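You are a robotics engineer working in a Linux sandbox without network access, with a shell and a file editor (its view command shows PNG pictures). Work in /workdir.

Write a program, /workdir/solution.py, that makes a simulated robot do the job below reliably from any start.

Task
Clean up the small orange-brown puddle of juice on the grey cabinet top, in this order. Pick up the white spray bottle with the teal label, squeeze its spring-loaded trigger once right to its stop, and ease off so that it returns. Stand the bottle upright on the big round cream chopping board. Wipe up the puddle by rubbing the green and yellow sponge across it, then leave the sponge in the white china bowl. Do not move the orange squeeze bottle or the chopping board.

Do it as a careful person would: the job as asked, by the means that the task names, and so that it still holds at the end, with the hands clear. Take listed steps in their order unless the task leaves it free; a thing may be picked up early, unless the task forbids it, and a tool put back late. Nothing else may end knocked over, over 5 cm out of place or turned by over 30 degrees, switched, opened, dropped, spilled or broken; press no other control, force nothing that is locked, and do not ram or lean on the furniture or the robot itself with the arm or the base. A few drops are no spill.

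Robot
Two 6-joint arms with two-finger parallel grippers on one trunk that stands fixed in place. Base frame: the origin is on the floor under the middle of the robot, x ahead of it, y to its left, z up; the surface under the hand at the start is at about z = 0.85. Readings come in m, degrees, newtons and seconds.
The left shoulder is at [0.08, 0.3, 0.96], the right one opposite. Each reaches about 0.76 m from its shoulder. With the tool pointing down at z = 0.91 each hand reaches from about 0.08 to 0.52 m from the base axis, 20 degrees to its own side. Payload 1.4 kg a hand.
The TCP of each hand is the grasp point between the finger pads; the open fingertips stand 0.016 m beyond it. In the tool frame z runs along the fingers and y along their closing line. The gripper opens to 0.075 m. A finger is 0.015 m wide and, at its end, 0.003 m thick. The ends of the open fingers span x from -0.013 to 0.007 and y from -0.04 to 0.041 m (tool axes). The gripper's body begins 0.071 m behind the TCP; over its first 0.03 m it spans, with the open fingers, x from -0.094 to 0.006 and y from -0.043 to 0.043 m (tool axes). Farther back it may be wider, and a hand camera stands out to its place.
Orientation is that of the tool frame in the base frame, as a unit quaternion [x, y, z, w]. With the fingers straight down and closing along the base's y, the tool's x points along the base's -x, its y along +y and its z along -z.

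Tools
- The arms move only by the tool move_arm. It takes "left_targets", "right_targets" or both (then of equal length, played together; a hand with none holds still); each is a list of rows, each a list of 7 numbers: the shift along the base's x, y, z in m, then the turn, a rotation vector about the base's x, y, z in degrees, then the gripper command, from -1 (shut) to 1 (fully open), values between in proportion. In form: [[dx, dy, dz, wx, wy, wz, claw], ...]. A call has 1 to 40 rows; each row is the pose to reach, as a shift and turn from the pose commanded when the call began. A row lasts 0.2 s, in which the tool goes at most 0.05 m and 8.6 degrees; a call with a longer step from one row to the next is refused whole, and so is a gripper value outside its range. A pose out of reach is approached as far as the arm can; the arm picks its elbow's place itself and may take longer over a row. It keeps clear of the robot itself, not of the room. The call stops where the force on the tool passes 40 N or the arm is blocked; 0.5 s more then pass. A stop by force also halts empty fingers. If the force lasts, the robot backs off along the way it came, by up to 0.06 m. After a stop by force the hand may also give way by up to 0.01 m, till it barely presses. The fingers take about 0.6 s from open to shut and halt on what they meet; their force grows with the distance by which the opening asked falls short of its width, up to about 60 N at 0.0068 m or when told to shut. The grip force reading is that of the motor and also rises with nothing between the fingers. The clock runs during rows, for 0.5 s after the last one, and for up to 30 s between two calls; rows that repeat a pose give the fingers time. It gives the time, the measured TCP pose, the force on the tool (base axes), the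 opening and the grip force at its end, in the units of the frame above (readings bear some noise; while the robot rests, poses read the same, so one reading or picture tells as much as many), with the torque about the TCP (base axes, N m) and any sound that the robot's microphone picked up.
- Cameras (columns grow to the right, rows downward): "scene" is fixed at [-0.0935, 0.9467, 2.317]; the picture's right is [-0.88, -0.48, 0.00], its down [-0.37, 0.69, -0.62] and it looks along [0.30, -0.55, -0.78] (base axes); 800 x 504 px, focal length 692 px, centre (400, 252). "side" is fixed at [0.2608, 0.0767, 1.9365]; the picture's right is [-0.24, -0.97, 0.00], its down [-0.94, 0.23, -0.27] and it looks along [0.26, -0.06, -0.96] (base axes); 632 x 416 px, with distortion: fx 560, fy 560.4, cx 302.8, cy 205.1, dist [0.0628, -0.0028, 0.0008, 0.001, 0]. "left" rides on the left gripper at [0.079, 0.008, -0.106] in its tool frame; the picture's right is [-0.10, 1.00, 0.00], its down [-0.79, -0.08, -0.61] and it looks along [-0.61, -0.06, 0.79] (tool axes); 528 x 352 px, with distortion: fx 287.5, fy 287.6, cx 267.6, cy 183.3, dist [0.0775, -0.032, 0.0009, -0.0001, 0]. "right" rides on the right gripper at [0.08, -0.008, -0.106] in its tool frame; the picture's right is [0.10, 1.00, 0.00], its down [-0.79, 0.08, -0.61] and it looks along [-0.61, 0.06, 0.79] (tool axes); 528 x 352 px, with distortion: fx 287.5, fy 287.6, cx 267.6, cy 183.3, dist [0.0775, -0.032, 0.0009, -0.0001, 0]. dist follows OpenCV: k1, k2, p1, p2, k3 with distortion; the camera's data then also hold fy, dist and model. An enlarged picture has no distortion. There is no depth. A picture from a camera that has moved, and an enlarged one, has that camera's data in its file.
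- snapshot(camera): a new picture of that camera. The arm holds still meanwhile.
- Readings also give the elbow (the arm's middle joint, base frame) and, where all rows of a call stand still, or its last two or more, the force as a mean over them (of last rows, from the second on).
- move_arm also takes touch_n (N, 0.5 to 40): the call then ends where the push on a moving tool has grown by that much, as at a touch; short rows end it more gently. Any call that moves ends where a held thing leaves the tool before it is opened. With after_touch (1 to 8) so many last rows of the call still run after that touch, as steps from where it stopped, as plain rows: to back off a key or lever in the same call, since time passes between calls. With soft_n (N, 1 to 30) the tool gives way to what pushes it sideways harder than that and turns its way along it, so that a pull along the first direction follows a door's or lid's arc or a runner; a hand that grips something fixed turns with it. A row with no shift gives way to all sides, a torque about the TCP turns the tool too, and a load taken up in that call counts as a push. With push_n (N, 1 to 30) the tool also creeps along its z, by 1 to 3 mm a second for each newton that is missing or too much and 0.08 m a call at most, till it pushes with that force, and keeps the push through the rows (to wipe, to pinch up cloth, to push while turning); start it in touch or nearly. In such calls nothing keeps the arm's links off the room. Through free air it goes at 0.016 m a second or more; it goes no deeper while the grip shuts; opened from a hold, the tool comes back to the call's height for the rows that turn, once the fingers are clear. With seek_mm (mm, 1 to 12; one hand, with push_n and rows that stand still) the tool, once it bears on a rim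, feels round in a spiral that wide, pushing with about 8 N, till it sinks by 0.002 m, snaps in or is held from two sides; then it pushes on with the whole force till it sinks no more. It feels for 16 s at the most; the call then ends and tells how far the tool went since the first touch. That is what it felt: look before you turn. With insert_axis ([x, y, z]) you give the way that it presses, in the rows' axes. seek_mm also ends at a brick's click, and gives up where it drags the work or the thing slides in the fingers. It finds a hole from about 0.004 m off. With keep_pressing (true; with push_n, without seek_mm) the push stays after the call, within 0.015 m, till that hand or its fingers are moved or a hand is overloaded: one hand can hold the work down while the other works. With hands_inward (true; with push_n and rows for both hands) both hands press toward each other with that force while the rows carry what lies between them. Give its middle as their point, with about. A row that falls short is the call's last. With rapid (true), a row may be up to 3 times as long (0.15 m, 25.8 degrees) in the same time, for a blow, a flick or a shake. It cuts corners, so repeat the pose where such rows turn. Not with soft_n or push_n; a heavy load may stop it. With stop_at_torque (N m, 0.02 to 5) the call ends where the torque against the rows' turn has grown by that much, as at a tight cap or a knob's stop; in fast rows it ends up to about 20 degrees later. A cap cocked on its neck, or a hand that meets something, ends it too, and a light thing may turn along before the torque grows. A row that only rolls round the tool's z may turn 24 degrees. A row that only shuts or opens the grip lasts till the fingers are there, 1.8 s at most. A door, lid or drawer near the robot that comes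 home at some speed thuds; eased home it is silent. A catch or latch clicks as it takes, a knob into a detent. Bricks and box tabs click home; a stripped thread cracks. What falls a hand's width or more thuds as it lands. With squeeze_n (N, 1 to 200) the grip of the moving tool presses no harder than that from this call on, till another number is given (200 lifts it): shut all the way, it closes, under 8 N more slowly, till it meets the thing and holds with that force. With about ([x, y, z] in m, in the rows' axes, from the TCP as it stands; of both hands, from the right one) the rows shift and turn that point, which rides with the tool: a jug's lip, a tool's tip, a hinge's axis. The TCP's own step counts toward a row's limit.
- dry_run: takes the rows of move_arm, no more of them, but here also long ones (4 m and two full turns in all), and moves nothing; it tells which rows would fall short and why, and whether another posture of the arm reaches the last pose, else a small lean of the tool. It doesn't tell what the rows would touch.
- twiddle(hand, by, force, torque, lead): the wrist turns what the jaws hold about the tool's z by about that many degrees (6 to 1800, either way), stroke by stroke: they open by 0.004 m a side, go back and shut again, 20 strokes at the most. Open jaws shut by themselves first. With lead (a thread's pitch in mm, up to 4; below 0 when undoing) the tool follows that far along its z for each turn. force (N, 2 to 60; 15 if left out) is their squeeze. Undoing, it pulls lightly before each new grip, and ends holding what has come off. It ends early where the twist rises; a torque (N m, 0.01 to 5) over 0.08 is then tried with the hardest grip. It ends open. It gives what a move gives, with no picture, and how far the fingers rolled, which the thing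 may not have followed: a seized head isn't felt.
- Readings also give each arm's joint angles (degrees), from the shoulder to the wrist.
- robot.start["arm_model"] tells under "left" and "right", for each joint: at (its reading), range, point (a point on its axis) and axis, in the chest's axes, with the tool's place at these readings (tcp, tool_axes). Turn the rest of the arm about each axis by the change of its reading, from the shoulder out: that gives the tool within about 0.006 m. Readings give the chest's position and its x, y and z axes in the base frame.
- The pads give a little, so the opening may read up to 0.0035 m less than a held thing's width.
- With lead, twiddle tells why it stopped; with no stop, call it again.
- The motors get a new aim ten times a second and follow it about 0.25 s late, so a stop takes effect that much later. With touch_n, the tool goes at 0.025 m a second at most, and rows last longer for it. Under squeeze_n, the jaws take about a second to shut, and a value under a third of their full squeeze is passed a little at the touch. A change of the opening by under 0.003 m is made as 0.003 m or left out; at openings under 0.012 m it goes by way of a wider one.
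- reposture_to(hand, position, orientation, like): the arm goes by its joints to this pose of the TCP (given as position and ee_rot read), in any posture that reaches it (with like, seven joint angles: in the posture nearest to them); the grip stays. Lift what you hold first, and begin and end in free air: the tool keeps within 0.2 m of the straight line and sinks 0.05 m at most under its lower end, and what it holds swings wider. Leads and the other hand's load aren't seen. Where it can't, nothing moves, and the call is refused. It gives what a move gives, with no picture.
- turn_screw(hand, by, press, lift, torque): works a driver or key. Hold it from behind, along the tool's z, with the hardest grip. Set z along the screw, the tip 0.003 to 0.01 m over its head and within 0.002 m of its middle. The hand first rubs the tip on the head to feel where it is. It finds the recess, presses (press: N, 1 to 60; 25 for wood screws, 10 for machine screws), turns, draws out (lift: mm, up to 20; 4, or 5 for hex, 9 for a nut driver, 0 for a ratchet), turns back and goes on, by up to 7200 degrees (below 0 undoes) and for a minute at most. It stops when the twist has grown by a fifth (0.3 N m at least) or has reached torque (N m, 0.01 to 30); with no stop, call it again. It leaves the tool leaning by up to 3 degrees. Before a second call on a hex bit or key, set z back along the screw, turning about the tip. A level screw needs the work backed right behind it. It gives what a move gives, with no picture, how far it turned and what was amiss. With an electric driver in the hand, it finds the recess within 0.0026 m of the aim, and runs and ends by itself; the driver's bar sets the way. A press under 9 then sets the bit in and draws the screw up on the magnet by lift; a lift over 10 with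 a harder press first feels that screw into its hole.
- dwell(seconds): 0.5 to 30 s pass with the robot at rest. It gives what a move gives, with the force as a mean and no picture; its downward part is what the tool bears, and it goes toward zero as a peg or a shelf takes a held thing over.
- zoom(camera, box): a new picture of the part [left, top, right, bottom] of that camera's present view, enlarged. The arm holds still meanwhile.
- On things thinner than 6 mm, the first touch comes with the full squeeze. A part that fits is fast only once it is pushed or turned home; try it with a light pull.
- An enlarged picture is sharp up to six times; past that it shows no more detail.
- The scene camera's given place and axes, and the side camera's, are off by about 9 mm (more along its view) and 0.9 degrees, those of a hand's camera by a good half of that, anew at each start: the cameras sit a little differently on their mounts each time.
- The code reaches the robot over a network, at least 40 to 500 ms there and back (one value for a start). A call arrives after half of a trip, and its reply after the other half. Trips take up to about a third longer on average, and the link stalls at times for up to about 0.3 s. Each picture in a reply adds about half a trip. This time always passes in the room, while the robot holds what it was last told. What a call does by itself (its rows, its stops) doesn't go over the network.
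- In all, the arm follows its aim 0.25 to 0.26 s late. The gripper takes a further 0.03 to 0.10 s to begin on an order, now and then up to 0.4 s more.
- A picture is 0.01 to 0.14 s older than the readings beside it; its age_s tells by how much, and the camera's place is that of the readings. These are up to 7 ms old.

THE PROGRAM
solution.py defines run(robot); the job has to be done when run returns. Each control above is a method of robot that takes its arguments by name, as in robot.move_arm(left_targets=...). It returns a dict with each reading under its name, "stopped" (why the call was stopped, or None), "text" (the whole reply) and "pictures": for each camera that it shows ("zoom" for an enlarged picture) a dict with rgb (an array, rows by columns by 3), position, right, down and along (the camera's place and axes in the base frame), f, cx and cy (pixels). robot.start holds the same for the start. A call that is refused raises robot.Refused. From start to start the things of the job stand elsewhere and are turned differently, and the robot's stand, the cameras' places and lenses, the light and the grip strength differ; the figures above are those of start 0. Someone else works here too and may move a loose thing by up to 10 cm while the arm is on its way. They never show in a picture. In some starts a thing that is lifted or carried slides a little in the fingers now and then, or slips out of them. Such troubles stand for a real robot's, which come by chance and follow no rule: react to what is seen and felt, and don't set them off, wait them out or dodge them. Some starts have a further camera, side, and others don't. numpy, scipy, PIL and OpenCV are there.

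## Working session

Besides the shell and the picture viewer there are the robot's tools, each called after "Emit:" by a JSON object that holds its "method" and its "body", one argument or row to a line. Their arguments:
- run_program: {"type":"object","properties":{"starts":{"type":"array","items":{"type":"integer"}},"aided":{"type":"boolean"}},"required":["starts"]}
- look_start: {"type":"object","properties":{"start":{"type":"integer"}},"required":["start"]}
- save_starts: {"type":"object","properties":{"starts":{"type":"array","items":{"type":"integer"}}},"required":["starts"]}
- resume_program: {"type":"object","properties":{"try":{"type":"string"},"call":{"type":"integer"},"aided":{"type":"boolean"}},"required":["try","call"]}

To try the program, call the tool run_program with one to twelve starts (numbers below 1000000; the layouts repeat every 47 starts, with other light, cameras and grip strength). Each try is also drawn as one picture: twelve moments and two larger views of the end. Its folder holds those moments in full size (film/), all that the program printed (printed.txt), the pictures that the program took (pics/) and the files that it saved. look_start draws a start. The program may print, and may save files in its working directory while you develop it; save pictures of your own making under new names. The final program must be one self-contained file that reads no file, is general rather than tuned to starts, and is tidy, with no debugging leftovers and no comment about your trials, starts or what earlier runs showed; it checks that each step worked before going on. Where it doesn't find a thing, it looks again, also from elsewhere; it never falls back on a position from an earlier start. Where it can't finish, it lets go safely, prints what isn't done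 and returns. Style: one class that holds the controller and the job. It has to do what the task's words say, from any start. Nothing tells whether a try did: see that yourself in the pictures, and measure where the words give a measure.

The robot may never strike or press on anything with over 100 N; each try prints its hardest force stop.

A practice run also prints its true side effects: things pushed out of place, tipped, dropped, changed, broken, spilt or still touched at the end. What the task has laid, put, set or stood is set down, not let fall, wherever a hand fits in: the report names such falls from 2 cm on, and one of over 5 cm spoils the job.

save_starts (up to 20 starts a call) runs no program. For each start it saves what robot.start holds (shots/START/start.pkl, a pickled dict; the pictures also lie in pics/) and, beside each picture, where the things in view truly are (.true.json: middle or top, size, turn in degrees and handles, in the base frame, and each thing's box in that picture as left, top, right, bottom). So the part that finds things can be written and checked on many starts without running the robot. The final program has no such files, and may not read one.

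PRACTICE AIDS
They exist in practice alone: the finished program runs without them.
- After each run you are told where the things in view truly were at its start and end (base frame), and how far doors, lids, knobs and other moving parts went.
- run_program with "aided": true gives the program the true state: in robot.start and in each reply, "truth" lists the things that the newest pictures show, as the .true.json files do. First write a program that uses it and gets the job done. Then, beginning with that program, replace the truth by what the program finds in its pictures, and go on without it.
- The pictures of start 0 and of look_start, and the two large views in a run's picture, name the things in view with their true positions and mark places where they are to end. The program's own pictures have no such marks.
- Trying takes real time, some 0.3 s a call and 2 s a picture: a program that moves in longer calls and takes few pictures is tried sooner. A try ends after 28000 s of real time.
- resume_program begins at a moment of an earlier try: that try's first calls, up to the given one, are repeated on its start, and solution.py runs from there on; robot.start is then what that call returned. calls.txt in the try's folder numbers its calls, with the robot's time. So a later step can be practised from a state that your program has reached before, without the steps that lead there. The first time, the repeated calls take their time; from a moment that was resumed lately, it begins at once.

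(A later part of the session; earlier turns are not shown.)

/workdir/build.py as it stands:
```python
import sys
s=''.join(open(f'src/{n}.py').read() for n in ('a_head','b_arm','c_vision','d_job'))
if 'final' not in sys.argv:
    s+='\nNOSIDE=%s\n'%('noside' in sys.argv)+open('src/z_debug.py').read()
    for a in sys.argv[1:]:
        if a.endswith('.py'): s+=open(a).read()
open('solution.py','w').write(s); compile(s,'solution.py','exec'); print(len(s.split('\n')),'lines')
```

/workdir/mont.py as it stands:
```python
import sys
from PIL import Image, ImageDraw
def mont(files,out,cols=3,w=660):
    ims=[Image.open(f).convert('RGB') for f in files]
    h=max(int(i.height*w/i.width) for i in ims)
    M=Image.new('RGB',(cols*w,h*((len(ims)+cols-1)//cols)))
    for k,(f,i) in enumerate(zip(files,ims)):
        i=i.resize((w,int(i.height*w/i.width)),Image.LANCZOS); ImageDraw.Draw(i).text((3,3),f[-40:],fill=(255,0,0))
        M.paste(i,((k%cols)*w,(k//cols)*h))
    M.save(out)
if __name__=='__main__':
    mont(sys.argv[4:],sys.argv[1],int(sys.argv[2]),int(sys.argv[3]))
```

```bash
cd /workdir && python build.py && cat src/z_debug.py | head -80 && cat lg.sh ends.py
```

```text
1551 lines


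# ======================= DEBUG APPENDIX (not in the final program)
import time as _t, json as _json, pickle as _pk, traceback as _tb, os as _os
np.set_printoptions(suppress=True, linewidth=250, precision=3)
_LOG = [None]; _C = [None]; _T = {}; _D = [0]; _N = [0]
def _log(*a):
    if _LOG[0] is None: _LOG[0] = open('log.txt', 'w')
    print('%3d' % _N[0], ' ' * _D[0] + ' '.join(str(x) for x in a), file=_LOG[0], flush=True)
def _f(x):
    if isinstance(x, np.ndarray):
        if x.shape == (4, 4):
            if abs(x[2, 2]) > .9 and x[2, 2] > 0: e = rotation_of(x).as_euler('ZYX', degrees=True); k = 'o'
            else: e = (rotation_of(x).as_euler('ZXY', degrees=True) - (0, 0, 90))[[0, 2, 1]]; k = 't'
            return '<%.4f %.4f %.4f %s %.0f %.0f %.0f>' % (*x[:3, 3], k, *e)
        return str(np.round(x, 3 if np.abs(x).max(initial=0) < 5 else 0)).replace('. ', ' ') if x.size <= 6 else 'arr%s' % (x.shape,)
    if isinstance(x, (tuple, list)): return '(' + ','.join(_f(y) for y in x[:5]) + ')'
    if isinstance(x, dict): return 'view' if 'rgb' in x else '{' + ','.join(k + ':' + _f(v) for k, v in x.items()) + '}'
    if isinstance(x, float): return '%.4g' % x
    return str(x)
_NM = {BOTTLE: 'spray bottle', SPONGE: 'sponge', SAUCE: 'chilli squeeze bottle', BOWL: 'china bowl', BOARD: 'chopping board'}
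def _true(n):
    t = _T.get(_NM[n])
    if not t: return ''
    s = 'TRUE %s yaw %s tilt %s' % (t['centre'], t.get('yaw'), t.get('tilt'))
    if 'corners' in t:
        k = np.array(t['corners'])[:, :2]; e = max([k[1] - k[0], k[2] - k[1]], key=norm); s = 'TRUE %s yaw %.0f top %s' % (t['centre'], np.degrees(np.arctan2(e[1], e[0])) % 180, t.get('top_z'))
    if n == BOTTLE and 'spray bottle trigger' in _T: s += ' trig %s' % _T['spray bottle trigger']['now']
    return s
def _wrap(name, enter=True):
    fn = getattr(Cleaner, name)
    def w(self, *a, **k):
        if enter: _log('>', name, *map(_f, a))
        _D[0] += 1; t0 = _t.process_time()
        try: r = fn(self, *a, **k)
        finally: _D[0] -= 1
        dt = _t.process_time() - t0
        tr = [_true(x) for x in a if isinstance(x, str) and x in _NM] if name in ('spot', 'sight_of') else []
        _log('<', name, *([] if enter else [_f(x) for x in a if isinstance(x, str)]), '=', _f(r), *tr, '%.0fs' % dt if dt > 3 else '')
        return r
    setattr(Cleaner, name, w)
for _n in 'prepare pick_bottle squeeze_trigger stand_on_board pick_sponge wipe check_puddle put_in_bowl let_go realign travel close_in release step_clear stand_up'.split():
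    if hasattr(Cleaner, _n): _wrap(_n)
for _n in 'spot sight_of head_grasps sponge_grasps calibrate take_hold juice_left sponge_is_in_bowl bottle_is_on_board locate_puddle trigger_angle'.split():
    if hasattr(Cleaner, _n): _wrap(_n, False)
_route = Cleaner.route
def _r(self, hand, goal):
    t0 = _t.process_time(); c = _route(self, hand, goal)
    if c is None: _log('route NONE', self.clearance(hand, np.array([self.aim[hand], goal])))
    else:
        g = self.clearance(hand, np.vstack([np.linspace(a, b, 20) for a, b in zip(c, c[1:])])); _log('route gaps %.3f %.3f %.3f' % (g[0], g.min(), g[-1]), '%.1fs' % (_t.process_time() - t0))
    return c
Cleaner.route = _r
_fs = finger_shift
def finger_shift(views):
    r = _fs(views); _log('fingers %.2f' % r[0], r[1] * 1000); return r
_track = track
def track(view, shape, pose, reach):
    r = _track(view, shape, pose, reach); im = view['rgb'].copy()
    for p, col in ((pose, (255, 255, 0)), (r[1], (255, 0, 255))):
        if p is not None:
            for u in project(view, carry(p, outline(view, shape, p)[0])): im[int(round(u[1])), int(round(u[0]))] = col
    im[cv2.Canny(hidden_map(view, 9) * 255, 50, 100) > 0] = (0, 255, 0)
    _log('track %.2f' % r[0])
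    cv2.imwrite('fit_%03d.png' % _N[0], im[..., ::-1])
    _pk.dump((dict(view, maps={}), shape['colour'], pose, reach), open('fit_%03d.pkl' % _N[0], 'wb'))
    return r
class _Spy:
    def __init__(s, r):
        s.r = r; s.start = r.start; s.Refused = r.Refused
        if NOSIDE: s.start = dict(r.start, pictures={k: v for k, v in r.start['pictures'].items() if k != 'side'})
        for t in r.start.get('truth', []): _T[t['name']] = t
    def __getattr__(s, n):
        def w(**k):
            o = getattr(s.r, n)(**k); _N[0] += 1
            for t in o.get('truth', []): _T[t['name']] = t
            for h, (nm, it) in _C[0].held.items():
                for t in o.get('truth', []) if n != 'move_arm' else []:
                    if t['name'] == _NM[nm]: _log('INTOOL', nm, np.round(1000 * carry(inv(_C[0].tool(h) @ it), np.array(t['centre']))), 'z', t['centre'][2], 'tilt', t.get('tilt'))
            if n == 'move_arm':
#!/bin/bash
# lg.sh run from to [all]
awk -v a=$2 -v b=$3 '$1>=a && $1<=b' runs/$1*/log.txt | grep -v "travel\|close_in\|< release\|< realign\|< step_clear" | sed 's/ dq \[[^]]*\]//; s/  */ /g; s/spray bottle/B/g; s/squeeze bottle/O/g; s/\b0\.\([0-9]\)/.\1/g; s/ w .075 .[0-9]//' | cut -c1-200
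import sys,glob
from mont import mont
fs=[]
for r in sorted(glob.glob(f'runs/{sys.argv[1]}*')):
    n=[int(l.split()[0]) for l in open(r+'/log.txt') if 'juice_left' in l]
    z=sorted(glob.glob(r+'/pics/*zoom*.png')); calls=[l.split() for l in open(r+'/calls.txt')]
    if n: k=sum(1 for c in calls if c[0].isdigit() and int(c[0])<=n[-1] and 'zoom' in c[-1]); fs.append(z[k-2])
mont(fs,'v/a.png',4,450)
```

Emit:
{"method": "run_program", "body": {
  "starts": [13,15,16,20,21,22,23,24,27,28,29],
  "aided": true
}}

```text
start 13: the program ran to its end; ended at 168 s after 90 calls; force stops 0; side effects: none; picture: runs/015_start13/film.png
truly, at the start (base frame, m): spray bottle middle [0.656, -0.072, 0.985], turned -168.0 degrees; spray bottle trigger middle [0.692, -0.065, 1.075], turned to -0.0 degrees (shut 0.0, open 20.0); chopping board middle [0.636, 0.211, 0.858], turned 172.0 degrees; sponge middle [0.481, -0.195, 0.867]; china bowl middle [0.673, -0.32, 0.878], turned 83.0 degrees; chilli squeeze bottle middle [0.477, -0.347, 0.956], turned 98.0 degrees; cabinet drawer middle [0.549, 0.233, 0.688], slid to 0.0 (shut 0.0, open 0.26); sink scraper middle [0.628, 0.496, 0.859], turned -88.0 degrees; freezer door middle [0.337, -0.665, 1.005], turned to 0.0 degrees (shut 0.0, open 110.0)
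truly, at the end (base frame, m): spray bottle middle [0.594, 0.166, 1.001], turned -135.0 degrees; spray bottle trigger middle [0.62, 0.191, 1.092], turned to -0.0 degrees (shut 0.0, open 20.0); chopping board middle [0.636, 0.211, 0.858], turned 172.0 degrees; sponge middle [0.675, -0.32, 0.877]; china bowl middle [0.673, -0.32, 0.878], turned 83.0 degrees; chilli squeeze bottle middle [0.477, -0.347, 0.956], turned 98.0 degrees; spice jar middle [0.463, -0.478, 1.28], turned -118.0 degrees; spice jar middle [0.515, -0.446, 1.278], turned -115.0 degrees; spice jar lid middle [0.463, -0.478, 1.327], turned -118.0 degrees; spice jar lid middle [0.515, -0.446, 1.323], turned -115.0 degrees; spice jar middle [0.442, -0.54, 1.278], turned -132.0 degrees; spice jar lid middle [0.442, -0.54, 1.323], turned -132.0 degrees; spice jar middle [0.522, -0.522, 1.28], turned -120.0 degrees; spice jar middle [0.57, -0.483, 1.284], turned -110.0 degrees; freezer door middle [0.337, -0.665, 1.005], turned to 0.0 degrees (shut 0.0, open 110.0)
truly, parts that move: spray bottle trigger turns from 0 (shut) to 20 (open) degrees: -0 at the start, -0 to 20 on the way, -0 at the end; cabinet drawer slides from 0 (shut) to 260 (open) mm: 0 at the start, 0 to 0 on the way, 0 at the end; freezer door turns from 0 (shut) to 110 (open) degrees: 0 at the start, 0 to 0 on the way, 0 at the end; tall cabinet door turns from 0 (shut) to 88 (open) degrees: 0 at the start, 0 to 0 on the way, 0 at the end
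The job is done.

start 15: the program ran to its end; ended at 173 s after 103 calls; force stops 0; side effects: none; picture: runs/015_start15/film.png
truly, at the start (base frame, m): spray bottle middle [0.648, -0.087, 0.985], turned 32.0 degrees; spray bottle trigger middle [0.617, -0.107, 1.075], turned to -0.0 degrees (shut 0.0, open 20.0); chopping board middle [0.643, 0.213, 0.858], turned -4.0 degrees; sponge middle [0.561, -0.192, 0.866]; china bowl middle [0.712, -0.302, 0.878], turned 178.0 degrees; chilli squeeze bottle middle [0.504, -0.28, 0.955], turned 122.0 degrees; cabinet drawer middle [0.549, 0.233, 0.688], slid to 0.0 (shut 0.0, open 0.26); sink scraper middle [0.628, 0.496, 0.859], turned -88.0 degrees; freezer door middle [0.337, -0.665, 1.005], turned to 0.0 degrees (shut 0.0, open 110.0)
truly, at the end (base frame, m): spray bottle middle [0.59, 0.166, 1.001], turned 42.0 degrees; spray bottle trigger middle [0.562, 0.142, 1.092], turned to -0.0 degrees (shut 0.0, open 20.0); chopping board middle [0.643, 0.213, 0.858], turned -4.0 degrees; sponge middle [0.717, -0.3, 0.877]; china bowl middle [0.712, -0.302, 0.878], turned 178.0 degrees; chilli squeeze bottle middle [0.504, -0.28, 0.955], turned 122.0 degrees; spice jar middle [0.463, -0.478, 1.28], turned -118.0 degrees; spice jar middle [0.515, -0.446, 1.278], turned -115.0 degrees; spice jar lid middle [0.463, -0.478, 1.327], turned -118.0 degrees; spice jar lid middle [0.515, -0.446, 1.323], turned -115.0 degrees; spice jar middle [0.442, -0.54, 1.278], turned -132.0 degrees; spice jar middle [0.522, -0.522, 1.28], turned -120.0 degrees; cabinet drawer middle [0.549, 0.233, 0.688], slid to 0.0 (shut 0.0, open 0.26); spice jar middle [0.57, -0.483, 1.284], turned -110.0 degrees;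 freezer door middle [0.337, -0.665, 1.005], turned to 0.0 degrees (shut 0.0, open 110.0)
truly, parts that move: spray bottle trigger turns from 0 (shut) to 20 (open) degrees: -0 at the start, -0 to 20 on the way, -0 at the end; cabinet drawer slides from 0 (shut) to 260 (open) mm: 0 at the start, 0 to 0 on the way, 0 at the end; freezer door turns from 0 (shut) to 110 (open) degrees: 0 at the start, 0 to 0 on the way, 0 at the end; tall cabinet door turns from 0 (shut) to 88 (open) degrees: 0 at the start, 0 to 0 on the way, 0 at the end
The job is done.

start 16: the program ran to its end; ended at 216 s after 103 calls; force stops 0; side effects: none; picture: runs/015_start16/film.png
truly, at the start (base frame, m): spray bottle middle [0.611, -0.118, 0.985], turned 157.0 degrees; spray bottle trigger middle [0.645, -0.132, 1.075], turned to -0.0 degrees (shut 0.0, open 20.0); chopping board middle [0.588, 0.166, 0.858], turned 82.0 degrees; sponge middle [0.465, -0.286, 0.866]; china bowl middle [0.694, -0.361, 0.878], turned -83.0 degrees; chilli squeeze bottle middle [0.502, -0.406, 0.955], turned -156.0 degrees; cabinet drawer middle [0.499, 0.183, 0.688], slid to 0.0 (shut 0.0, open 0.26); sink scraper middle [0.578, 0.446, 0.859], turned -88.0 degrees; dish soap bottle middle [0.732, 0.482, 0.957], turned -40.0 degrees; tall cabinet door middle [0.394, -0.221, 0.466], turned to 0.0 degrees (shut 0.0, open 88.0); spice jar middle [0.465, -0.496, 1.278], turned -115.0 degrees; sink colander middle [0.525, 0.722, 0.818], turned -90.0 degrees; freezer door middle [0.287, -0.715, 1.005], turned to 0.0 degrees (shut 0.0, open 110.0)
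truly, at the end (base frame, m): spray bottle middle [0.564, 0.141, 1.001], turned -139.0 degrees; spray bottle trigger middle [0.592, 0.165, 1.092], turned to -0.0 degrees (shut 0.0, open 20.0); chopping board middle [0.588, 0.166, 0.858], turned 83.0 degrees; sponge middle [0.697, -0.363, 0.876]; china bowl middle [0.694, -0.361, 0.878], turned -83.0 degrees; chilli squeeze bottle middle [0.502, -0.406, 0.955], turned -156.0 degrees; spice jar middle [0.465, -0.496, 1.278], turned -115.0 degrees; spice jar middle [0.413, -0.528, 1.28], turned -118.0 degrees; sink scraper middle [0.578, 0.446, 0.859], turned -88.0 degrees; spice jar lid middle [0.465, -0.496, 1.323], turned -115.0 degrees; spice jar lid middle [0.413, -0.528, 1.327], turned -118.0 degrees; cabinet drawer middle [0.499, 0.183, 0.688], slid to 0.0 (shut 0.0, open 0.26); spice jar middle [0.392, -0.59, 1.278], turned -132.0 degrees; spice jar middle [0.52, -0.533, 1.284], turned -110.0 degrees
truly, parts that move: spray bottle trigger turns from 0 (shut) to 20 (open) degrees: -0 at the start, -0 to 20 on the way, -0 at the end; cabinet drawer slides from 0 (shut) to 260 (open) mm: 0 at the start, 0 to 0 on the way, 0 at the end; tall cabinet door turns from 0 (shut) to 88 (open) degrees: 0 at the start, 0 to 0 on the way, 0 at the end; freezer door turns from 0 (shut) to 110 (open) degrees: 0 at the start, 0 to 0 on the way, 0 at the end
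The spray bottle slipped out of the right hand.
The job is done.

start 20: the program ran to its end; ended at 161 s after 87 calls; force stops 0; side effects: none; picture: runs/015_start20/film.png
truly, at the start (base frame, m): spray bottle middle [0.63, -0.1, 0.985], turned -52.0 degrees; spray bottle trigger middle [0.608, -0.071, 1.075], turned to -0.0 degrees (shut 0.0, open 20.0); chopping board middle [0.646, 0.224, 0.858], turned -73.0 degrees; sponge middle [0.49, -0.245, 0.867]; china bowl middle [0.704, -0.312, 0.878], turned -88.0 degrees; chilli squeeze bottle middle [0.465, -0.354, 0.956], turned 124.0 degrees; cabinet drawer middle [0.549, 0.233, 0.688], slid to 0.0 (shut 0.0, open 0.26); sink scraper middle [0.628, 0.496, 0.859], turned -88.0 degrees; freezer door middle [0.337, -0.665, 1.005], turned to 0.0 degrees (shut 0.0, open 110.0)
truly, at the end (base frame, m): spray bottle middle [0.644, 0.197, 1.001], turned -46.0 degrees; spray bottle trigger middle [0.619, 0.223, 1.092], turned to -0.0 degrees (shut 0.0, open 20.0); chopping board middle [0.646, 0.224, 0.858], turned -73.0 degrees; sponge middle [0.705, -0.309, 0.877]; china bowl middle [0.703, -0.312, 0.878], turned -89.0 degrees; chilli squeeze bottle middle [0.465, -0.354, 0.956], turned 124.0 degrees; spice jar middle [0.463, -0.478, 1.28], turned -118.0 degrees; spice jar middle [0.515, -0.446, 1.278], turned -115.0 degrees; spice jar lid middle [0.463, -0.478, 1.327], turned -118.0 degrees; spice jar lid middle [0.515, -0.446, 1.323], turned -115.0 degrees; spice jar middle [0.442, -0.54, 1.278], turned -132.0 degrees; cabinet drawer middle [0.549, 0.233, 0.688], slid to 0.0 (shut 0.0, open 0.26); spice jar middle [0.522, -0.522, 1.28], turned -120.0 degrees; spice jar middle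 [0.57, -0.483, 1.284], turned -110.0 degrees; freezer door middle [0.337, -0.665, 1.005], turned to 0.0 degrees (shut 0.0, open 110.0)
truly, parts that move: spray bottle trigger turns from 0 (shut) to 20 (open) degrees: -0 at the start, -0 to 20 on the way, -0 at the end; cabinet drawer slides from 0 (shut) to 260 (open) mm: 0 at the start, 0 to 0 on the way, 0 at the end; freezer door turns from 0 (shut) to 110 (open) degrees: 0 at the start, 0 to 0 on the way, 0 at the end; sink tap knob turns from 0 (shut) to 120 (open) degrees: 0 at the start, 0 to 0 on the way, 0 at the end; tall cabinet door turns from 0 (shut) to 88 (open) degrees: 0 at the start, 0 to 0 on the way, 0 at the end
The job is done.

start 21: the program ran to its end; ended at 237 s after 206 calls; force stops 0; side effects: bench sponge was laid on the spill, not wiped over it; picture: runs/015_start21/film.png
truly, at the start (base frame, m): spray bottle middle [0.641, -0.092, 0.985], turned 3.0 degrees; spray bottle trigger middle [0.604, -0.094, 1.075], turned to -0.0 degrees (shut 0.0, open 20.0); chopping board middle [0.654, 0.232, 0.858], turned 9.0 degrees; sponge middle [0.502, -0.209, 0.866]; china bowl middle [0.684, -0.308, 0.878], turned -107.0 degrees; chilli squeeze bottle middle [0.527, -0.345, 0.955], turned -85.0 degrees; cabinet drawer middle [0.549, 0.233, 0.688], slid to 0.0 (shut 0.0, open 0.26); sink scraper middle [0.628, 0.496, 0.859], turned -88.0 degrees; freezer door middle [0.337, -0.665, 1.005], turned to 0.0 degrees (shut 0.0, open 110.0)
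truly, at the end (base frame, m): spray bottle middle [0.639, -0.074, 0.985], turned 18.0 degrees; spray bottle trigger middle [0.604, -0.085, 1.075], turned to -0.0 degrees (shut 0.0, open 20.0); chopping board middle [0.654, 0.232, 0.858], turned 9.0 degrees; sponge middle [0.502, -0.209, 0.866]; china bowl middle [0.684, -0.308, 0.878], turned -107.0 degrees; chilli squeeze bottle middle [0.527, -0.345, 0.955], turned -85.0 degrees; spice jar middle [0.463, -0.478, 1.28], turned -118.0 degrees; spice jar middle [0.515, -0.446, 1.278], turned -115.0 degrees; spice jar lid middle [0.463, -0.478, 1.327], turned -118.0 degrees; spice jar lid middle [0.515, -0.446, 1.323], turned -115.0 degrees; spice jar middle [0.442, -0.54, 1.278], turned -132.0 degrees; spice jar lid middle [0.442, -0.54, 1.323], turned -132.0 degrees; spice jar middle [0.522, -0.522, 1.28], turned -120.0 degrees; cabinet drawer middle [0.549, 0.233, 0.688], slid to 0.0 (shut 0.0, open 0.26); spice jar middle [0.57, -0.483, 1.284], turned -110.0 degrees; freezer door middle [0.337, -0.665, 1.005], turned to 0.0 degrees (shut 0.0, open 110.0)
truly, parts that move: spray bottle trigger turns from 0 (shut) to 20 (open) degrees: -0 at the start, -0 to -0 on the way, -0 at the end; cabinet drawer slides from 0 (shut) to 260 (open) mm: 0 at the start, 0 to 0 on the way, 0 at the end; freezer door turns from 0 (shut) to 110 (open) degrees: 0 at the start, 0 to 0 on the way, 0 at the end
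Stopping: the spray bottle could not be handled
Not done: squeeze the trigger; stand the bottle on the board; wipe up the puddle; leave the sponge in the bowl.

start 22: the program ran to its end; ended at 156 s after 82 calls; force stops 0; side effects: none; picture: runs/015_start22/film.png
truly, at the start (base frame, m): spray bottle middle [0.625, -0.077, 0.985], turned -90.0 degrees; spray bottle trigger middle [0.625, -0.041, 1.075], turned to -0.0 degrees (shut 0.0, open 20.0); chopping board middle [0.661, 0.203, 0.858], turned 12.0 degrees; sponge middle [0.491, -0.232, 0.867]; china bowl middle [0.685, -0.294, 0.878], turned -154.0 degrees; chilli squeeze bottle middle [0.474, -0.347, 0.956], turned -70.0 degrees; cabinet drawer middle [0.549, 0.233, 0.688], slid to 0.0 (shut 0.0, open 0.26); sink scraper middle [0.628, 0.496, 0.859], turned -88.0 degrees; freezer door middle [0.337, -0.665, 1.005], turned to 0.0 degrees (shut 0.0, open 110.0)
truly, at the end (base frame, m): spray bottle middle [0.608, 0.159, 1.001], turned -141.0 degrees; spray bottle trigger middle [0.636, 0.183, 1.091], turned to -0.0 degrees (shut 0.0, open 20.0); chopping board middle [0.661, 0.203, 0.858], turned 12.0 degrees; sponge middle [0.687, -0.296, 0.875]; china bowl middle [0.685, -0.294, 0.878], turned -154.0 degrees; chilli squeeze bottle middle [0.474, -0.347, 0.956], turned -70.0 degrees; spice jar middle [0.463, -0.478, 1.28], turned -118.0 degrees; spice jar middle [0.515, -0.446, 1.278], turned -115.0 degrees; spice jar lid middle [0.463, -0.478, 1.327], turned -118.0 degrees; spice jar lid middle [0.515, -0.446, 1.323], turned -115.0 degrees; spice jar middle [0.442, -0.54, 1.278], turned -132.0 degrees; spice jar lid middle [0.442, -0.54, 1.323], turned -132.0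 degrees; spice jar middle [0.522, -0.522, 1.28], turned -120.0 degrees; spice jar middle [0.57, -0.483, 1.284], turned -110.0 degrees; cabinet drawer middle [0.549, 0.233, 0.688], slid to 0.0 (shut 0.0, open 0.26)
truly, parts that move: spray bottle trigger turns from 0 (shut) to 20 (open) degrees: -0 at the start, -0 to 20 on the way, -0 at the end; cabinet drawer slides from 0 (shut) to 260 (open) mm: 0 at the start, 0 to 0 on the way, 0 at the end; freezer door turns from 0 (shut) to 110 (open) degrees: 0 at the start, 0 to 0 on the way, 0 at the end; tall cabinet door turns from 0 (shut) to 88 (open) degrees: 0 at the start, 0 to 0 on the way, 0 at the end
The job is done.

start 23: the program ran to its end; ended at 182 s after 94 calls; force stops 0; side effects: none; picture: runs/015_start23/film.png
truly, at the start (base frame, m): spray bottle middle [0.575, -0.127, 0.985], turned -90.0 degrees; spray bottle trigger middle [0.575, -0.091, 1.075], turned to -0.0 degrees (shut 0.0, open 20.0); chopping board middle [0.546, 0.174, 0.858], turned 6.0 degrees; sponge middle [0.423, -0.333, 0.867]; china bowl middle [0.605, -0.28, 0.878], turned -90.0 degrees; chilli squeeze bottle middle [0.552, -0.404, 0.955], turned 170.0 degrees; cabinet drawer middle [0.499, 0.183, 0.688], slid to 0.0 (shut 0.0, open 0.26); sink scraper middle [0.578, 0.446, 0.859], turned -88.0 degrees; freezer door middle [0.287, -0.715, 1.005], turned to 0.0 degrees (shut 0.0, open 110.0); tall cabinet door middle [0.394, -0.221, 0.466], turned to 0.0 degrees (shut 0.0, open 88.0)
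truly, at the end (base frame, m): spray bottle middle [0.541, 0.154, 1.001], turned -131.0 degrees; spray bottle trigger middle [0.566, 0.181, 1.092], turned to -0.0 degrees (shut 0.0, open 20.0); chopping board middle [0.546, 0.174, 0.858], turned 6.0 degrees; sponge middle [0.607, -0.281, 0.878]; china bowl middle [0.605, -0.28, 0.878], turned -90.0 degrees; chilli squeeze bottle middle [0.552, -0.404, 0.955], turned 170.0 degrees; spice jar middle [0.465, -0.496, 1.278], turned -115.0 degrees; spice jar middle [0.413, -0.528, 1.28], turned -118.0 degrees; sink scraper middle [0.578, 0.446, 0.859], turned -88.0 degrees; spice jar lid middle [0.465, -0.496, 1.323], turned -115.0 degrees; spice jar lid middle [0.413, -0.528, 1.327], turned -118.0 degrees; cabinet drawer middle [0.499, 0.183, 0.688], slid to 0.0 (shut 0.0, open 0.26); spice jar middle [0.392, -0.59, 1.278], turned -132.0 degrees; spice jar middle [0.52, -0.533, 1.284], turned -110.0 degrees; spice jar middle [0.472, -0.572, 1.28], turned -120.0 degrees
truly, parts that move: spray bottle trigger turns from 0 (shut) to 20 (open) degrees: -0 at the start, -0 to 20 on the way, -0 at the end; cabinet drawer slides from 0 (shut) to 260 (open) mm: 0 at the start, 0 to 0 on the way, 0 at the end; freezer door turns from 0 (shut) to 110 (open) degrees: 0 at the start, 0 to 0 on the way, 0 at the end; tall cabinet door turns from 0 (shut) to 88 (open) degrees: 0 at the start, 0 to 0 on the way, 0 at the end; sink tap knob turns from 0 (shut) to 120 (open) degrees: 0 at the start, 0 to 0 on the way, 0 at the end
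The spray bottle slipped out of the right hand.
The job is done.

start 24: the program ran to its end; ended at 187 s after 80 calls; force stops 0; side effects: none; picture: runs/015_start24/film.png
truly, at the start (base frame, m): spray bottle middle [0.64, -0.141, 0.985], turned 149.0 degrees; spray bottle trigger middle [0.671, -0.16, 1.075], turned to -0.0 degrees (shut 0.0, open 20.0); chopping board middle [0.596, 0.16, 0.858], turned 102.0 degrees; sponge middle [0.56, -0.265, 0.866]; china bowl middle [0.746, -0.311, 0.878], turned -74.0 degrees; chilli squeeze bottle middle [0.54, -0.391, 0.955], turned 121.0 degrees; cabinet drawer middle [0.549, 0.183, 0.688], slid to 0.0 (shut 0.0, open 0.26); sink scraper middle [0.628, 0.446, 0.859], turned -88.0 degrees; tall cabinet door middle [0.444, -0.221, 0.466], turned to 0.0 degrees (shut 0.0, open 88.0); dish soap bottle middle [0.782, 0.482, 0.957], turned -40.0 degrees; freezer door middle [0.337, -0.715, 1.005], turned to 0.0 degrees (shut 0.0, open 110.0)
truly, at the end (base frame, m): spray bottle middle [0.591, 0.128, 1.001], turned -147.0 degrees; spray bottle trigger middle [0.622, 0.148, 1.091], turned to -0.0 degrees (shut 0.0, open 20.0); chopping board middle [0.596, 0.16, 0.858], turned 102.0 degrees; sponge middle [0.748, -0.31, 0.876]; china bowl middle [0.745, -0.31, 0.878], turned -75.0 degrees; chilli squeeze bottle middle [0.54, -0.391, 0.955], turned 121.0 degrees; spice jar middle [0.463, -0.528, 1.28], turned -118.0 degrees; spice jar middle [0.515, -0.496, 1.278], turned -115.0 degrees; spice jar lid middle [0.515, -0.496, 1.323], turned -115.0 degrees; spice jar lid middle [0.463, -0.528, 1.327], turned -118.0 degrees
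truly, parts that move: spray bottle trigger turns from 0 (shut) to 20 (open) degrees: -0 at the start, -0 to 20 on the way, -0 at the end; cabinet drawer slides from 0 (shut) to 260 (open) mm: 0 at the start, 0 to 0 on the way, 0 at the end; tall cabinet door turns from 0 (shut) to 88 (open) degrees: 0 at the start, 0 to 0 on the way, 0 at the end; freezer door turns from 0 (shut) to 110 (open) degrees: 0 at the start, 0 to 0 on the way, 0 at the end
The job is done.

start 27: the program ran to its end; ended at 238 s after 192 calls; force stops 0; side effects: bench sponge was laid on the spill, not wiped over it; picture: runs/015_start27/film.png
truly, at the start (base frame, m): spray bottle middle [0.654, 0.031, 0.985], turned -3.0 degrees; spray bottle trigger middle [0.617, 0.033, 1.075], turned to -0.0 degrees (shut 0.0, open 20.0); chopping board middle [0.62, 0.255, 0.858], turned -180.0 degrees; sponge middle [0.509, -0.195, 0.866]; china bowl middle [0.684, -0.248, 0.878], turned 13.0 degrees; chilli squeeze bottle middle [0.517, -0.309, 0.955], turned 86.0 degrees; cabinet drawer middle [0.549, 0.233, 0.688], slid to 0.0 (shut 0.0, open 0.26); sink scraper middle [0.628, 0.496, 0.859], turned -88.0 degrees; freezer door middle [0.337, -0.665, 1.005], turned to 0.0 degrees (shut 0.0, open 110.0)
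truly, at the end (base frame, m): spray bottle middle [0.645, -0.001, 0.985], turned -25.0 degrees; spray bottle trigger middle [0.612, 0.015, 1.075], turned to -0.0 degrees (shut 0.0, open 20.0); chopping board middle [0.62, 0.255, 0.858], turned -180.0 degrees; sponge middle [0.509, -0.195, 0.866]; china bowl middle [0.684, -0.248, 0.878], turned 13.0 degrees; chilli squeeze bottle middle [0.517, -0.309, 0.955], turned 86.0 degrees; spice jar middle [0.463, -0.478, 1.28], turned -118.0 degrees; spice jar middle [0.515, -0.446, 1.278], turned -115.0 degrees; spice jar lid middle [0.515, -0.446, 1.323], turned -115.0 degrees; spice jar middle [0.442, -0.54, 1.278], turned -132.0 degrees; cabinet drawer middle [0.549, 0.233, 0.688], slid to 0.0 (shut 0.0, open 0.26); spice jar middle [0.57, -0.483, 1.284], turned -110.0 degrees; freezer door middle [0.337, -0.665, 1.005], turned to 0.0 degrees (shut 0.0, open 110.0)
truly, parts that move: spray bottle trigger turns from 0 (shut) to 20 (open) degrees: -0 at the start, -0 to -0 on the way, -0 at the end; cabinet drawer slides from 0 (shut) to 260 (open) mm: 0 at the start, 0 to 0 on the way, 0 at the end; freezer door turns from 0 (shut) to 110 (open) degrees: 0 at the start, 0 to 0 on the way, 0 at the end
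Stopping: the spray bottle could not be handled
Not done: squeeze the trigger; stand the bottle on the board; wipe up the puddle; leave the sponge in the bowl.

start 28: the program ran to its end; ended at 188 s after 87 calls; force stops 0; side effects: none; picture: runs/015_start28/film.png
truly, at the start (base frame, m): spray bottle middle [0.647, -0.082, 0.985], turned -26.0 degrees; spray bottle trigger middle [0.614, -0.066, 1.075], turned to -0.0 degrees (shut 0.0, open 20.0); chopping board middle [0.606, 0.193, 0.858], turned 0.0 degrees; sponge middle [0.521, -0.247, 0.866]; china bowl middle [0.7, -0.25, 0.878], turned 71.0 degrees; chilli squeeze bottle middle [0.48, -0.36, 0.956], turned 71.0 degrees; cabinet drawer middle [0.549, 0.233, 0.688], slid to 0.0 (shut 0.0, open 0.26); sink scraper middle [0.628, 0.496, 0.859], turned -88.0 degrees; freezer door middle [0.337, -0.665, 1.005], turned to 0.0 degrees (shut 0.0, open 110.0)
truly, at the end (base frame, m): spray bottle middle [0.584, 0.156, 1.001], turned 41.0 degrees; spray bottle trigger middle [0.556, 0.132, 1.092], turned to -0.0 degrees (shut 0.0, open 20.0); chopping board middle [0.606, 0.193, 0.858], turned 0.0 degrees; sponge middle [0.704, -0.249, 0.876]; china bowl middle [0.7, -0.25, 0.878], turned 71.0 degrees; chilli squeeze bottle middle [0.48, -0.36, 0.956], turned 71.0 degrees; spice jar middle [0.463, -0.478, 1.28], turned -118.0 degrees; spice jar middle [0.515, -0.446, 1.278], turned -115.0 degrees; spice jar lid middle [0.463, -0.478, 1.327], turned -118.0 degrees; spice jar lid middle [0.515, -0.446, 1.323], turned -115.0 degrees; spice jar middle [0.442, -0.54, 1.278], turned -132.0 degrees; spice jar middle [0.522, -0.522, 1.28], turned -120.0 degrees; cabinet drawer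 middle [0.549, 0.233, 0.688], slid to 0.0 (shut 0.0, open 0.26); spice jar middle [0.57, -0.483, 1.284], turned -110.0 degrees; freezer door middle [0.337, -0.665, 1.005], turned to 0.0 degrees (shut 0.0, open 110.0)
truly, parts that move: spray bottle trigger turns from 0 (shut) to 20 (open) degrees: -0 at the start, -0 to 20 on the way, -0 at the end; cabinet drawer slides from 0 (shut) to 260 (open) mm: 0 at the start, 0 to 0 on the way, 0 at the end; freezer door turns from 0 (shut) to 110 (open) degrees: 0 at the start, 0 to 0 on the way, 0 at the end; tall cabinet door turns from 0 (shut) to 88 (open) degrees: 0 at the start, 0 to 0 on the way, 0 at the end
The job is done.

start 29: the program ran to its end; ended at 169 s after 91 calls; force stops 0; side effects: none; picture: runs/015_start29/film.png
truly, at the start (base frame, m): spray bottle middle [0.639, -0.121, 0.985], turned 70.0 degrees; spray bottle trigger middle [0.627, -0.156, 1.075], turned to -0.0 degrees (shut 0.0, open 20.0); chopping board middle [0.566, 0.187, 0.858], turned 91.0 degrees; sponge middle [0.492, -0.274, 0.867]; china bowl middle [0.735, -0.329, 0.878], turned -175.0 degrees; chilli squeeze bottle middle [0.53, -0.405, 0.955], turned 95.0 degrees; cabinet drawer middle [0.549, 0.183, 0.688], slid to 0.0 (shut 0.0, open 0.26); sink scraper middle [0.628, 0.446, 0.859], turned -88.0 degrees; dish soap bottle middle [0.782, 0.482, 0.957], turned -40.0 degrees; tall cabinet door middle [0.444, -0.221, 0.466], turned to 0.0 degrees (shut 0.0, open 88.0); freezer door middle [0.337, -0.715, 1.005], turned to 0.0 degrees (shut 0.0, open 110.0)
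truly, at the end (base frame, m): spray bottle middle [0.543, 0.173, 1.001], turned 47.0 degrees; spray bottle trigger middle [0.518, 0.147, 1.092], turned to -0.0 degrees (shut 0.0, open 20.0); chopping board middle [0.566, 0.187, 0.858], turned 91.0 degrees; sponge middle [0.739, -0.331, 0.877]; china bowl middle [0.735, -0.329, 0.878], turned -175.0 degrees; chilli squeeze bottle middle [0.53, -0.405, 0.955], turned 95.0 degrees; spice jar middle [0.463, -0.528, 1.28], turned -118.0 degrees; spice jar middle [0.515, -0.496, 1.278], turned -115.0 degrees; sink scraper middle [0.628, 0.446, 0.859], turned -88.0 degrees; spice jar lid middle [0.515, -0.496, 1.323], turned -115.0 degrees; cabinet drawer middle [0.549, 0.183, 0.688], slid to 0.0 (shut 0.0, open 0.26); spice jar middle [0.442, -0.59, 1.278], turned -132.0 degrees
truly, parts that move: spray bottle trigger turns from 0 (shut) to 20 (open) degrees: -0 at the start, -0 to 20 on the way, -0 at the end; cabinet drawer slides from 0 (shut) to 260 (open) mm: 0 at the start, 0 to 0 on the way, 0 at the end; tall cabinet door turns from 0 (shut) to 88 (open) degrees: 0 at the start, 0 to 0 on the way, 0 at the end; freezer door turns from 0 (shut) to 110 (open) degrees: 0 at the start, 0 to 0 on the way, 0 at the end; sink tap knob turns from 0 (shut) to 120 (open) degrees: 0 at the start, 0 to 0 on the way, 0 at the end
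The job is done.
```

```bash
cd /workdir && ./lg.sh 015_start21 10 62 | head -110
```

```text
 11 < locate_puddle = None 
 11 > pick_bottle (left,right)
 12 < spot board = (.7471,<.6393 .2291 .8500 o 1 0 0>) TRUE [.654, .232, .858] yaw 9.0 tilt 0 
 12 < spot B = (.7067,<.6308 -.0807 .8500 o -168 0 0>) TRUE [.641, -.092, .985] yaw 3.0 tilt 0 trig -.0 
 12 < spot O = (.7786,<.5113 -.3460 .8500 o 6 0 0>) TRUE [.527, -.345, .955] yaw -85.0 tilt 0 
 12 < spot sponge = (.8851,<.4868 -.2080 .8660 o 141 0 0>) TRUE [.502, -.209, .866] yaw 138 top .882 
 12 < spot bowl = (.666,<.6666 -.3016 .8500 o -0 0 0>) TRUE [.684, -.308, .878] yaw -107.0 tilt 0 
 13 < head_grasps left = (2.005,<.0020 .0000 .2540 t 165 -8 0>,<.0020 .0000 .2540 t 180 -8 0>) 
 13 < head_grasps right = (.8703,<.0020 .0000 .2540 t 180 -4 0>,<.0020 .0000 .2540 t 180 -4 0>) 
 13 route gaps .034 .034 .057 .0s
 14 . 40.4 r 10 <.5101 -.1029 1.0943 t 11 -4 -0> e [-1 0 -1] F5 lag4 w .0749 .1 
 15 < spot B = (.7138,<.6308 -.0808 .8500 o -168 0 0>) TRUE [.641, -.092, .985] yaw 3.0 tilt 0 trig -.0 
 16 track .71
 16 < sight_of right B = <.6339 -.0761 .8634 o -174 0 -2> TRUE [.641, -.092, .985] yaw 3.0 tilt 0 trig -.0 
 17 . 42.8 r 7 <.5580 -.0936 1.1111 t 6 -4 2> e [ 0 0 -1] F5 lag4 w .0749 .0 
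 18 track .72
 18 < sight_of right B = <.6376 -.0822 .8614 o -174 0 -2> TRUE [.641, -.092, .985] yaw 3.0 tilt 0 trig -.0 
 19 . 45.6 r 10 <.6355 -.0913 1.1159 t 6 -4 2> e [ 0 -1 1] F7 lag5 w .0749 .1 
 20 track .70
 20 < sight_of right B = <.6374 -.0839 .8608 o -174 -1 -2> TRUE [.641, -.092, .985] yaw 3.0 tilt 0 trig -.0 
 21 . 46.6 r 1 <.6405 -.0940 1.1154 t 6 -3 2> e [ 0 -1 1] F8 lag5 w .0749 .1 
 22 track .71
 22 < sight_of right B = <.6370 -.0836 .8597 o -173 -1 -2> TRUE [.641, -.092, .985] yaw 3.0 tilt 0 trig -.0 
 22 > realign [ .01 -.011 .01 ]
 23 . 48.3 r 2 <.6410 -.0944 1.1154 t 6 -3 2> e [ 0 -1 1] F6 lag5 w .024 60.0 
 23 < take_hold right B = True 
 24 . 51.3 r 12 <.6426 -.0917 1.1520 t 6 -1 2> e [ 2 2 -18] F15 lag110 w .0238 60.0 
 24 < pick_bottle = right 
 24 > squeeze_trigger right
 25 . 52.7 r 4 <.6408 -.0757 1.1583 t 20 -1 2> e [ 2 1 -11] F7 lag113 w .0238 59.8 
 25 route gaps .038 .038 .065 .0s
 26 . 56.1 l 14 <.5924 .0159 1.0862 t -70 -15 -0> e [ 0 0 -2] F9 lag3 w .0749 .0 
 27 INTOOL B [ 0. -2. 128.] z 1.022 tilt 3
 27 track .52
 27 < sight_of left B = <.6166 -.0715 .9007 o -166 -2 -2> TRUE [.637, -.073, 1.022] yaw 17.0 tilt 3 trig -.0 
 28 . 58.3 l 7 <.6002 -.0386 1.1025 t -76 -13 -2> e [-1 0 2] F14 lag6 w .0749 .0 
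 29 INTOOL B [ 0. -3. 128.] z 1.022 tilt 2
 29 track .47
 29 < sight_of left B = <.6182 -.0723 .8989 o -165 -2 -2> TRUE [.637, -.073, 1.022] yaw 17.0 tilt 2 trig -.0 
 30 . 60.3 l 6 <.6111 -.0748 1.1087 t -76 -13 -2> e [-1 1 1] F8 lag6 w .0749 .0 
 31 INTOOL B [ 0. 1. 128.] z 1.022 tilt 2
 31 track .35
 31 < sight_of left B = None TRUE [.64, -.08, 1.022] yaw 16.0 tilt 2 trig -.0 
 32 . 62.7 l 8 <.5890 .0148 1.0815 t -75 -13 -2> e [ 1 1 -5] F11 lag9 w .0749 .1 
 32 < squeeze_trigger = False 
 32 > squeeze_trigger right
 32 route gaps .059 .059 .065 .0s
 33 . 63.5 l 1 <.5933 .0166 1.0836 t -70 -15 -0> e [ 1 1 -4] F11 lag9 w .0749 .1 
 34 INTOOL B [ 0. 1. 127.] z 1.022 tilt 2
 34 track .53
 34 < sight_of left B = <.6173 -.0745 .9021 o -167 -2 -3> TRUE [.64, -.08, 1.022] yaw 17.0 tilt 2 trig -.0 
 35 . 66.0 l 8 <.6025 -.0440 1.1043 t -77 -12 -2> e [0 0 2] F13 lag6 w .0749 .2 
 36 INTOOL B [ 0. 1. 127.] z 1.022 tilt 2
 36 track .48
 36 < sight_of left B = <.6212 -.0749 .8983 o -167 -2 -2> TRUE [.64, -.08, 1.022] yaw 17.0 tilt 2 trig -.0 
 37 . 67.0 l 1 <.6051 -.0420 1.1018 t -76 -13 -2> e [0 0 3] F2 lag7 w .0749 .0 
 38 . 67.9 l 2 <.6048 -.0427 1.0982 t -77 -13 -2> e [0 0 0] F2 lag10 w .0749 .1 
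 39 INTOOL B [ 0. 1. 128.] z 1.023 tilt 2
 39 track .48
 39 < sight_of left B = <.6213 -.0718 .8980 o -165 -2 -3> TRUE [.64, -.08, 1.023] yaw 17.0 tilt 2 trig -.0 
 40 . 69.7 l 5 <.6154 -.0773 1.1068 t -75 -12 -2> e [0 1 0] F16 lag6 w .0749 .1 
 41 INTOOL B [ 1. 2. 128.] z 1.023 tilt 2
 41 track .34
 41 < sight_of left B = None TRUE [.64, -.082, 1.023] yaw 16.0 tilt 2 trig -.0 
 42 . 72.2 l 9 <.5907 .0141 1.0804 t -75 -12 -2> e [ 1 0 -6] F8 lag8 w .0749 .0 
 42 < squeeze_trigger = False 
 42 > squeeze_trigger right
 42 route gaps .060 .060 .065 .0s
 43 . 73.0 l 1 <.5925 .0158 1.0827 t -70 -15 -0> e [ 0 0 -5] F5 lag8 w .0749 .0 
 44 INTOOL B [ 0. 2. 128.] z 1.023 tilt 2
 44 track .49
 44 < sight_of left B = <.6219 -.0737 .9018 o -168 -1 -3> TRUE [.64, -.081, 1.023] yaw 16.0 tilt 2 trig -.0 
 45 . 75.4 l 8 <.6041 -.0439 1.1023 t -78 -12 -1> e [ 0 -1 0] F9 lag6 w .0749 .1 
 46 INTOOL B [ 0. 1. 128.] z 1.023 tilt 2
 46 track .47
 46 < sight_of left B = <.6220 -.0792 .8996 o -166 -2 -2> TRUE [.64, -.081, 1.023] yaw 16.0 tilt 2 trig -.0 
 47 . 77.4 l 6 <.6138 -.0812 1.1077 t -76 -13 -2> e [-1 2 -1] F10 lag6 w .0749 .0 
 48 INTOOL B [ 1. 2. 128.] z 1.023 tilt 2
 48 track .33
 48 < sight_of left B = None TRUE [.641, -.085, 1.023] yaw 16.0 tilt 2 trig -.0 
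 49 . 80.1 l 9 <.5897 .0139 1.0769 t -76 -13 -2> e [ 0 0 -8] F2 lag10 w .0749 .0 
 49 < squeeze_trigger = False 
 49 > squeeze_trigger right
 49 route gaps .059 .059 .065 .0s
 50 . 81.2 l 2 <.5923 .0152 1.0816 t -70 -15 -0> e [ 0 0 -6] F7 lag9 w .0749 .1 
 51 INTOOL B [ 0. 2. 128.] z 1.023 tilt 2
 51 track .51
 51 < sight_of left B = <.6209 -.0791 .9038 o -166 -2 -3> TRUE [.641, -.083, 1.023] yaw 16.0 tilt 2 trig -.0 
 52 . 83.9 l 9 <.6040 -.0478 1.1051 t -76 -13 -1> e [0 0 1] F2 lag7 w .0749 .0 
 53 INTOOL B [ 0. 2. 128.] z 1.023 tilt 2
 53 track .46
 53 < sight_of left B = <.6213 -.0783 .9003 o -166 -2 -2> TRUE [.641, -.083, 1.023] yaw 16.0 tilt 2 trig -.0 
 54 . 84.9 l 1 <.6053 -.0455 1.1013 t -76 -13 -2> e [0 0 1] F13 lag4 w .0749 .1 
 55 INTOOL B [ -0. 1. 127.] z 1.023 tilt 2
 55 track .48
 55 < sight_of left B = <.6234 -.0726 .8993 o -166 -2 -3> TRUE [.641, -.082, 1.023] yaw 16.0 tilt 2 trig -.0 
 56 . 85.9 l 1 <.6064 -.0424 1.0934 t -76 -12 -2> e [ 0 -1 -6] F13 lag7 w .0749 .0 
 57 . 86.8 l 2 <.6068 -.0416 1.0947 t -76 -12 -2> e [ 0 0 -5] F3 lag15 w .0749 .1 
 58 . 87.8 l 2 <.6080 -.0412 1.0983 t -75 -12 -2> e [ 1 0 -1] F6 lag15 w .0749 .0 
 59 INTOOL B [ 1. 1. 128.] z 1.024 tilt 2
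 59 track .46
 59 < sight_of left B = <.6234 -.0709 .9006 o -165 -1 -3> TRUE [.64, -.082, 1.024] yaw 16.0 tilt 2 trig -.0 
 60 . 89.6 l 5 <.6162 -.0770 1.1120 t -76 -12 -2> e [0 2 2] F13 lag4 w .0749 .1 
 61 . 90.5 l 2 <.6173 -.0799 1.1043 t -75 -12 -2> e [ 1 -1 -5] F5 lag3 w .0749 .0 
 62 . 91.5 l 2 <.6172 -.0784 1.1091 t -75 -12 -2> e [1 0 0] F3 lag8 w .0749 .0 
```

```bash
cd /workdir && ./lg.sh 015_start27 12 42 | grep -v INTOOL | head -50; python mont.py v/a.png 3 528 runs/015_start21/fit_027.png runs/015_start21/fit_029.png runs/015_start21/fit_031.png $(ls runs/015_start27/fit_*.png | sed -n 4,9p)
```

```text
 12 < spot board = (.887,<.6100 .2558 .8500 o 1 0 0>) TRUE [.62, .255, .858] yaw -180.0 tilt 0 
 12 < spot B = (.7065,<.6464 .0312 .8500 o 179 0 0>) TRUE [.654, .031, .985] yaw -3.0 tilt 0 trig -.0 
 12 < spot O = (.771,<.5069 -.3169 .8500 o -10 0 0>) TRUE [.517, -.309, .955] yaw 86.0 tilt 0 
 12 < spot sponge = (.8848,<.5002 -.1976 .8660 o 150 0 0>) TRUE [.509, -.195, .866] yaw 149 top .882 
 12 < spot bowl = (.7556,<.6743 -.2501 .8500 o -1 0 0>) TRUE [.684, -.248, .878] yaw 13.0 tilt 0 
 13 < head_grasps left = (.1478,<.0020 .0000 .2540 t -180 4 0>,<.0020 .0000 .2540 t -180 4 0>) 
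 13 < head_grasps right = (.995,<.0020 .0000 .2540 t -175 -4 0>,<.0020 .0000 .2540 t 180 -4 0>) 
 13 route gaps .038 .038 .057 .0s
 14 . 39.3 l 12 <.5208 .0345 1.1130 t -1 4 -0> e [-3 1 1] F4 lag6 
 15 < spot B = (.7006,<.6464 .0314 .8500 o 179 0 0>) TRUE [.654, .031, .985] yaw -3.0 tilt 0 trig -.0 
 16 track .73
 16 < sight_of left B = <.6385 .0194 .8685 o 176 -2 2> TRUE [.654, .031, .985] yaw -3.0 tilt 0 trig -.0 
 17 . 41.8 l 7 <.5712 .0334 1.1298 t -4 5 -2> e [1 0 0] F7 lag3 
 18 track .76
 18 < sight_of left B = <.6551 .0198 .8681 o 176 1 2> TRUE [.654, .031, .985] yaw -3.0 tilt 0 trig -.0 
 19 . 44.6 l 10 <.6473 .0306 1.1234 t -4 2 -2> e [0 1 2] F13 lag5 
 20 track .73
 20 < sight_of left B = <.6472 .0227 .8666 o 176 -1 2> TRUE [.654, .031, .985] yaw -3.0 tilt 0 trig -.0 
 20 > realign [ .005 -.004 .016]
 21 . 46.1 l 2 <.6475 .0307 1.1235 t -4 2 -2> e [0 1 2] F6 lag5 w .0239 53.9 
 21 < take_hold left B = True 
 22 . 49.1 l 12 <.6477 .0306 1.1637 t -4 4 -1> e [ 0 1 -13] F17 lag90 w .0239 54.3 
 22 < pick_bottle = left 
 22 > squeeze_trigger left
 23 . 51.1 l 7 <.6411 .0004 1.1603 t -26 5 -2> e [ 3 -2 -16] F7 lag116 w .0239 54.3 
 23 route gaps .034 .034 .041 .0s
 24 . 54.7 r 15 <.5818 -.0850 1.0895 t 64 -15 -0> e [-1 0 2] F2 lag4 
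 25 track .58
 25 < sight_of right B = <.6367 .0087 .8820 o 152 -4 0> TRUE [.638, .001, 1.014] yaw -26.0 tilt 4 trig -.0 
 26 . 57.3 r 9 <.6172 -.0274 1.0828 t 62 -15 4> e [0 1 2] F3 lag5 
 27 track .51
 27 < sight_of right B = <.6351 .0070 .8817 o 154 -3 1> TRUE [.638, .002, 1.014] yaw -26.0 tilt 4 trig -.0 
 28 . 59.1 r 5 <.6325 .0051 1.0915 t 64 -14 4> e [-1 -1 1] F8 lag6 
 29 track .40
 29 < sight_of right B = None TRUE [.641, .007, 1.015] yaw -25.0 tilt 4 trig -.0 
 30 . 61.6 r 9 <.5881 -.0837 1.0634 t 64 -14 4> e [ 1 0 -2] F7 lag6 
 30 < squeeze_trigger = False 
 30 > squeeze_trigger left
 30 route gaps .036 .036 .041 .3s
 31 . 63.0 r 2 <.5840 -.0848 1.0842 t 64 -14 0> e [ 1 0 -4] F3 lag9 
 32 track .58
 32 < sight_of right B = <.6381 .0122 .8828 o 153 -4 1> TRUE [.641, .007, 1.015] yaw -25.0 tilt 4 trig -.0 
 33 . 65.6 r 9 <.6182 -.0240 1.0849 t 63 -14 4> e [-2 1 3] F5 lag7 
 34 . 66.5 r 2 <.6212 -.0258 1.0835 t 63 -14 4> e [ 1 -1 1] F5 lag5 
 35 track .53
 35 < sight_of right B = <.6366 .0106 .8835 o 155 -4 1> TRUE [.641, .007, 1.015] yaw -25.0 tilt 4 trig -.0 
 36 . 68.3 r 5 <.6384 .0087 1.0914 t 65 -14 4> e [ 1 0 -1] F9 lag5 
 37 track .34
 37 < sight_of right B = None TRUE [.644, .012, 1.016] yaw -24.0 tilt 4 trig -.0 
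 38 . 71.1 r 10 <.5919 -.0860 1.0605 t 65 -14 5> e [ 1 0 -6] F4 lag8 
```

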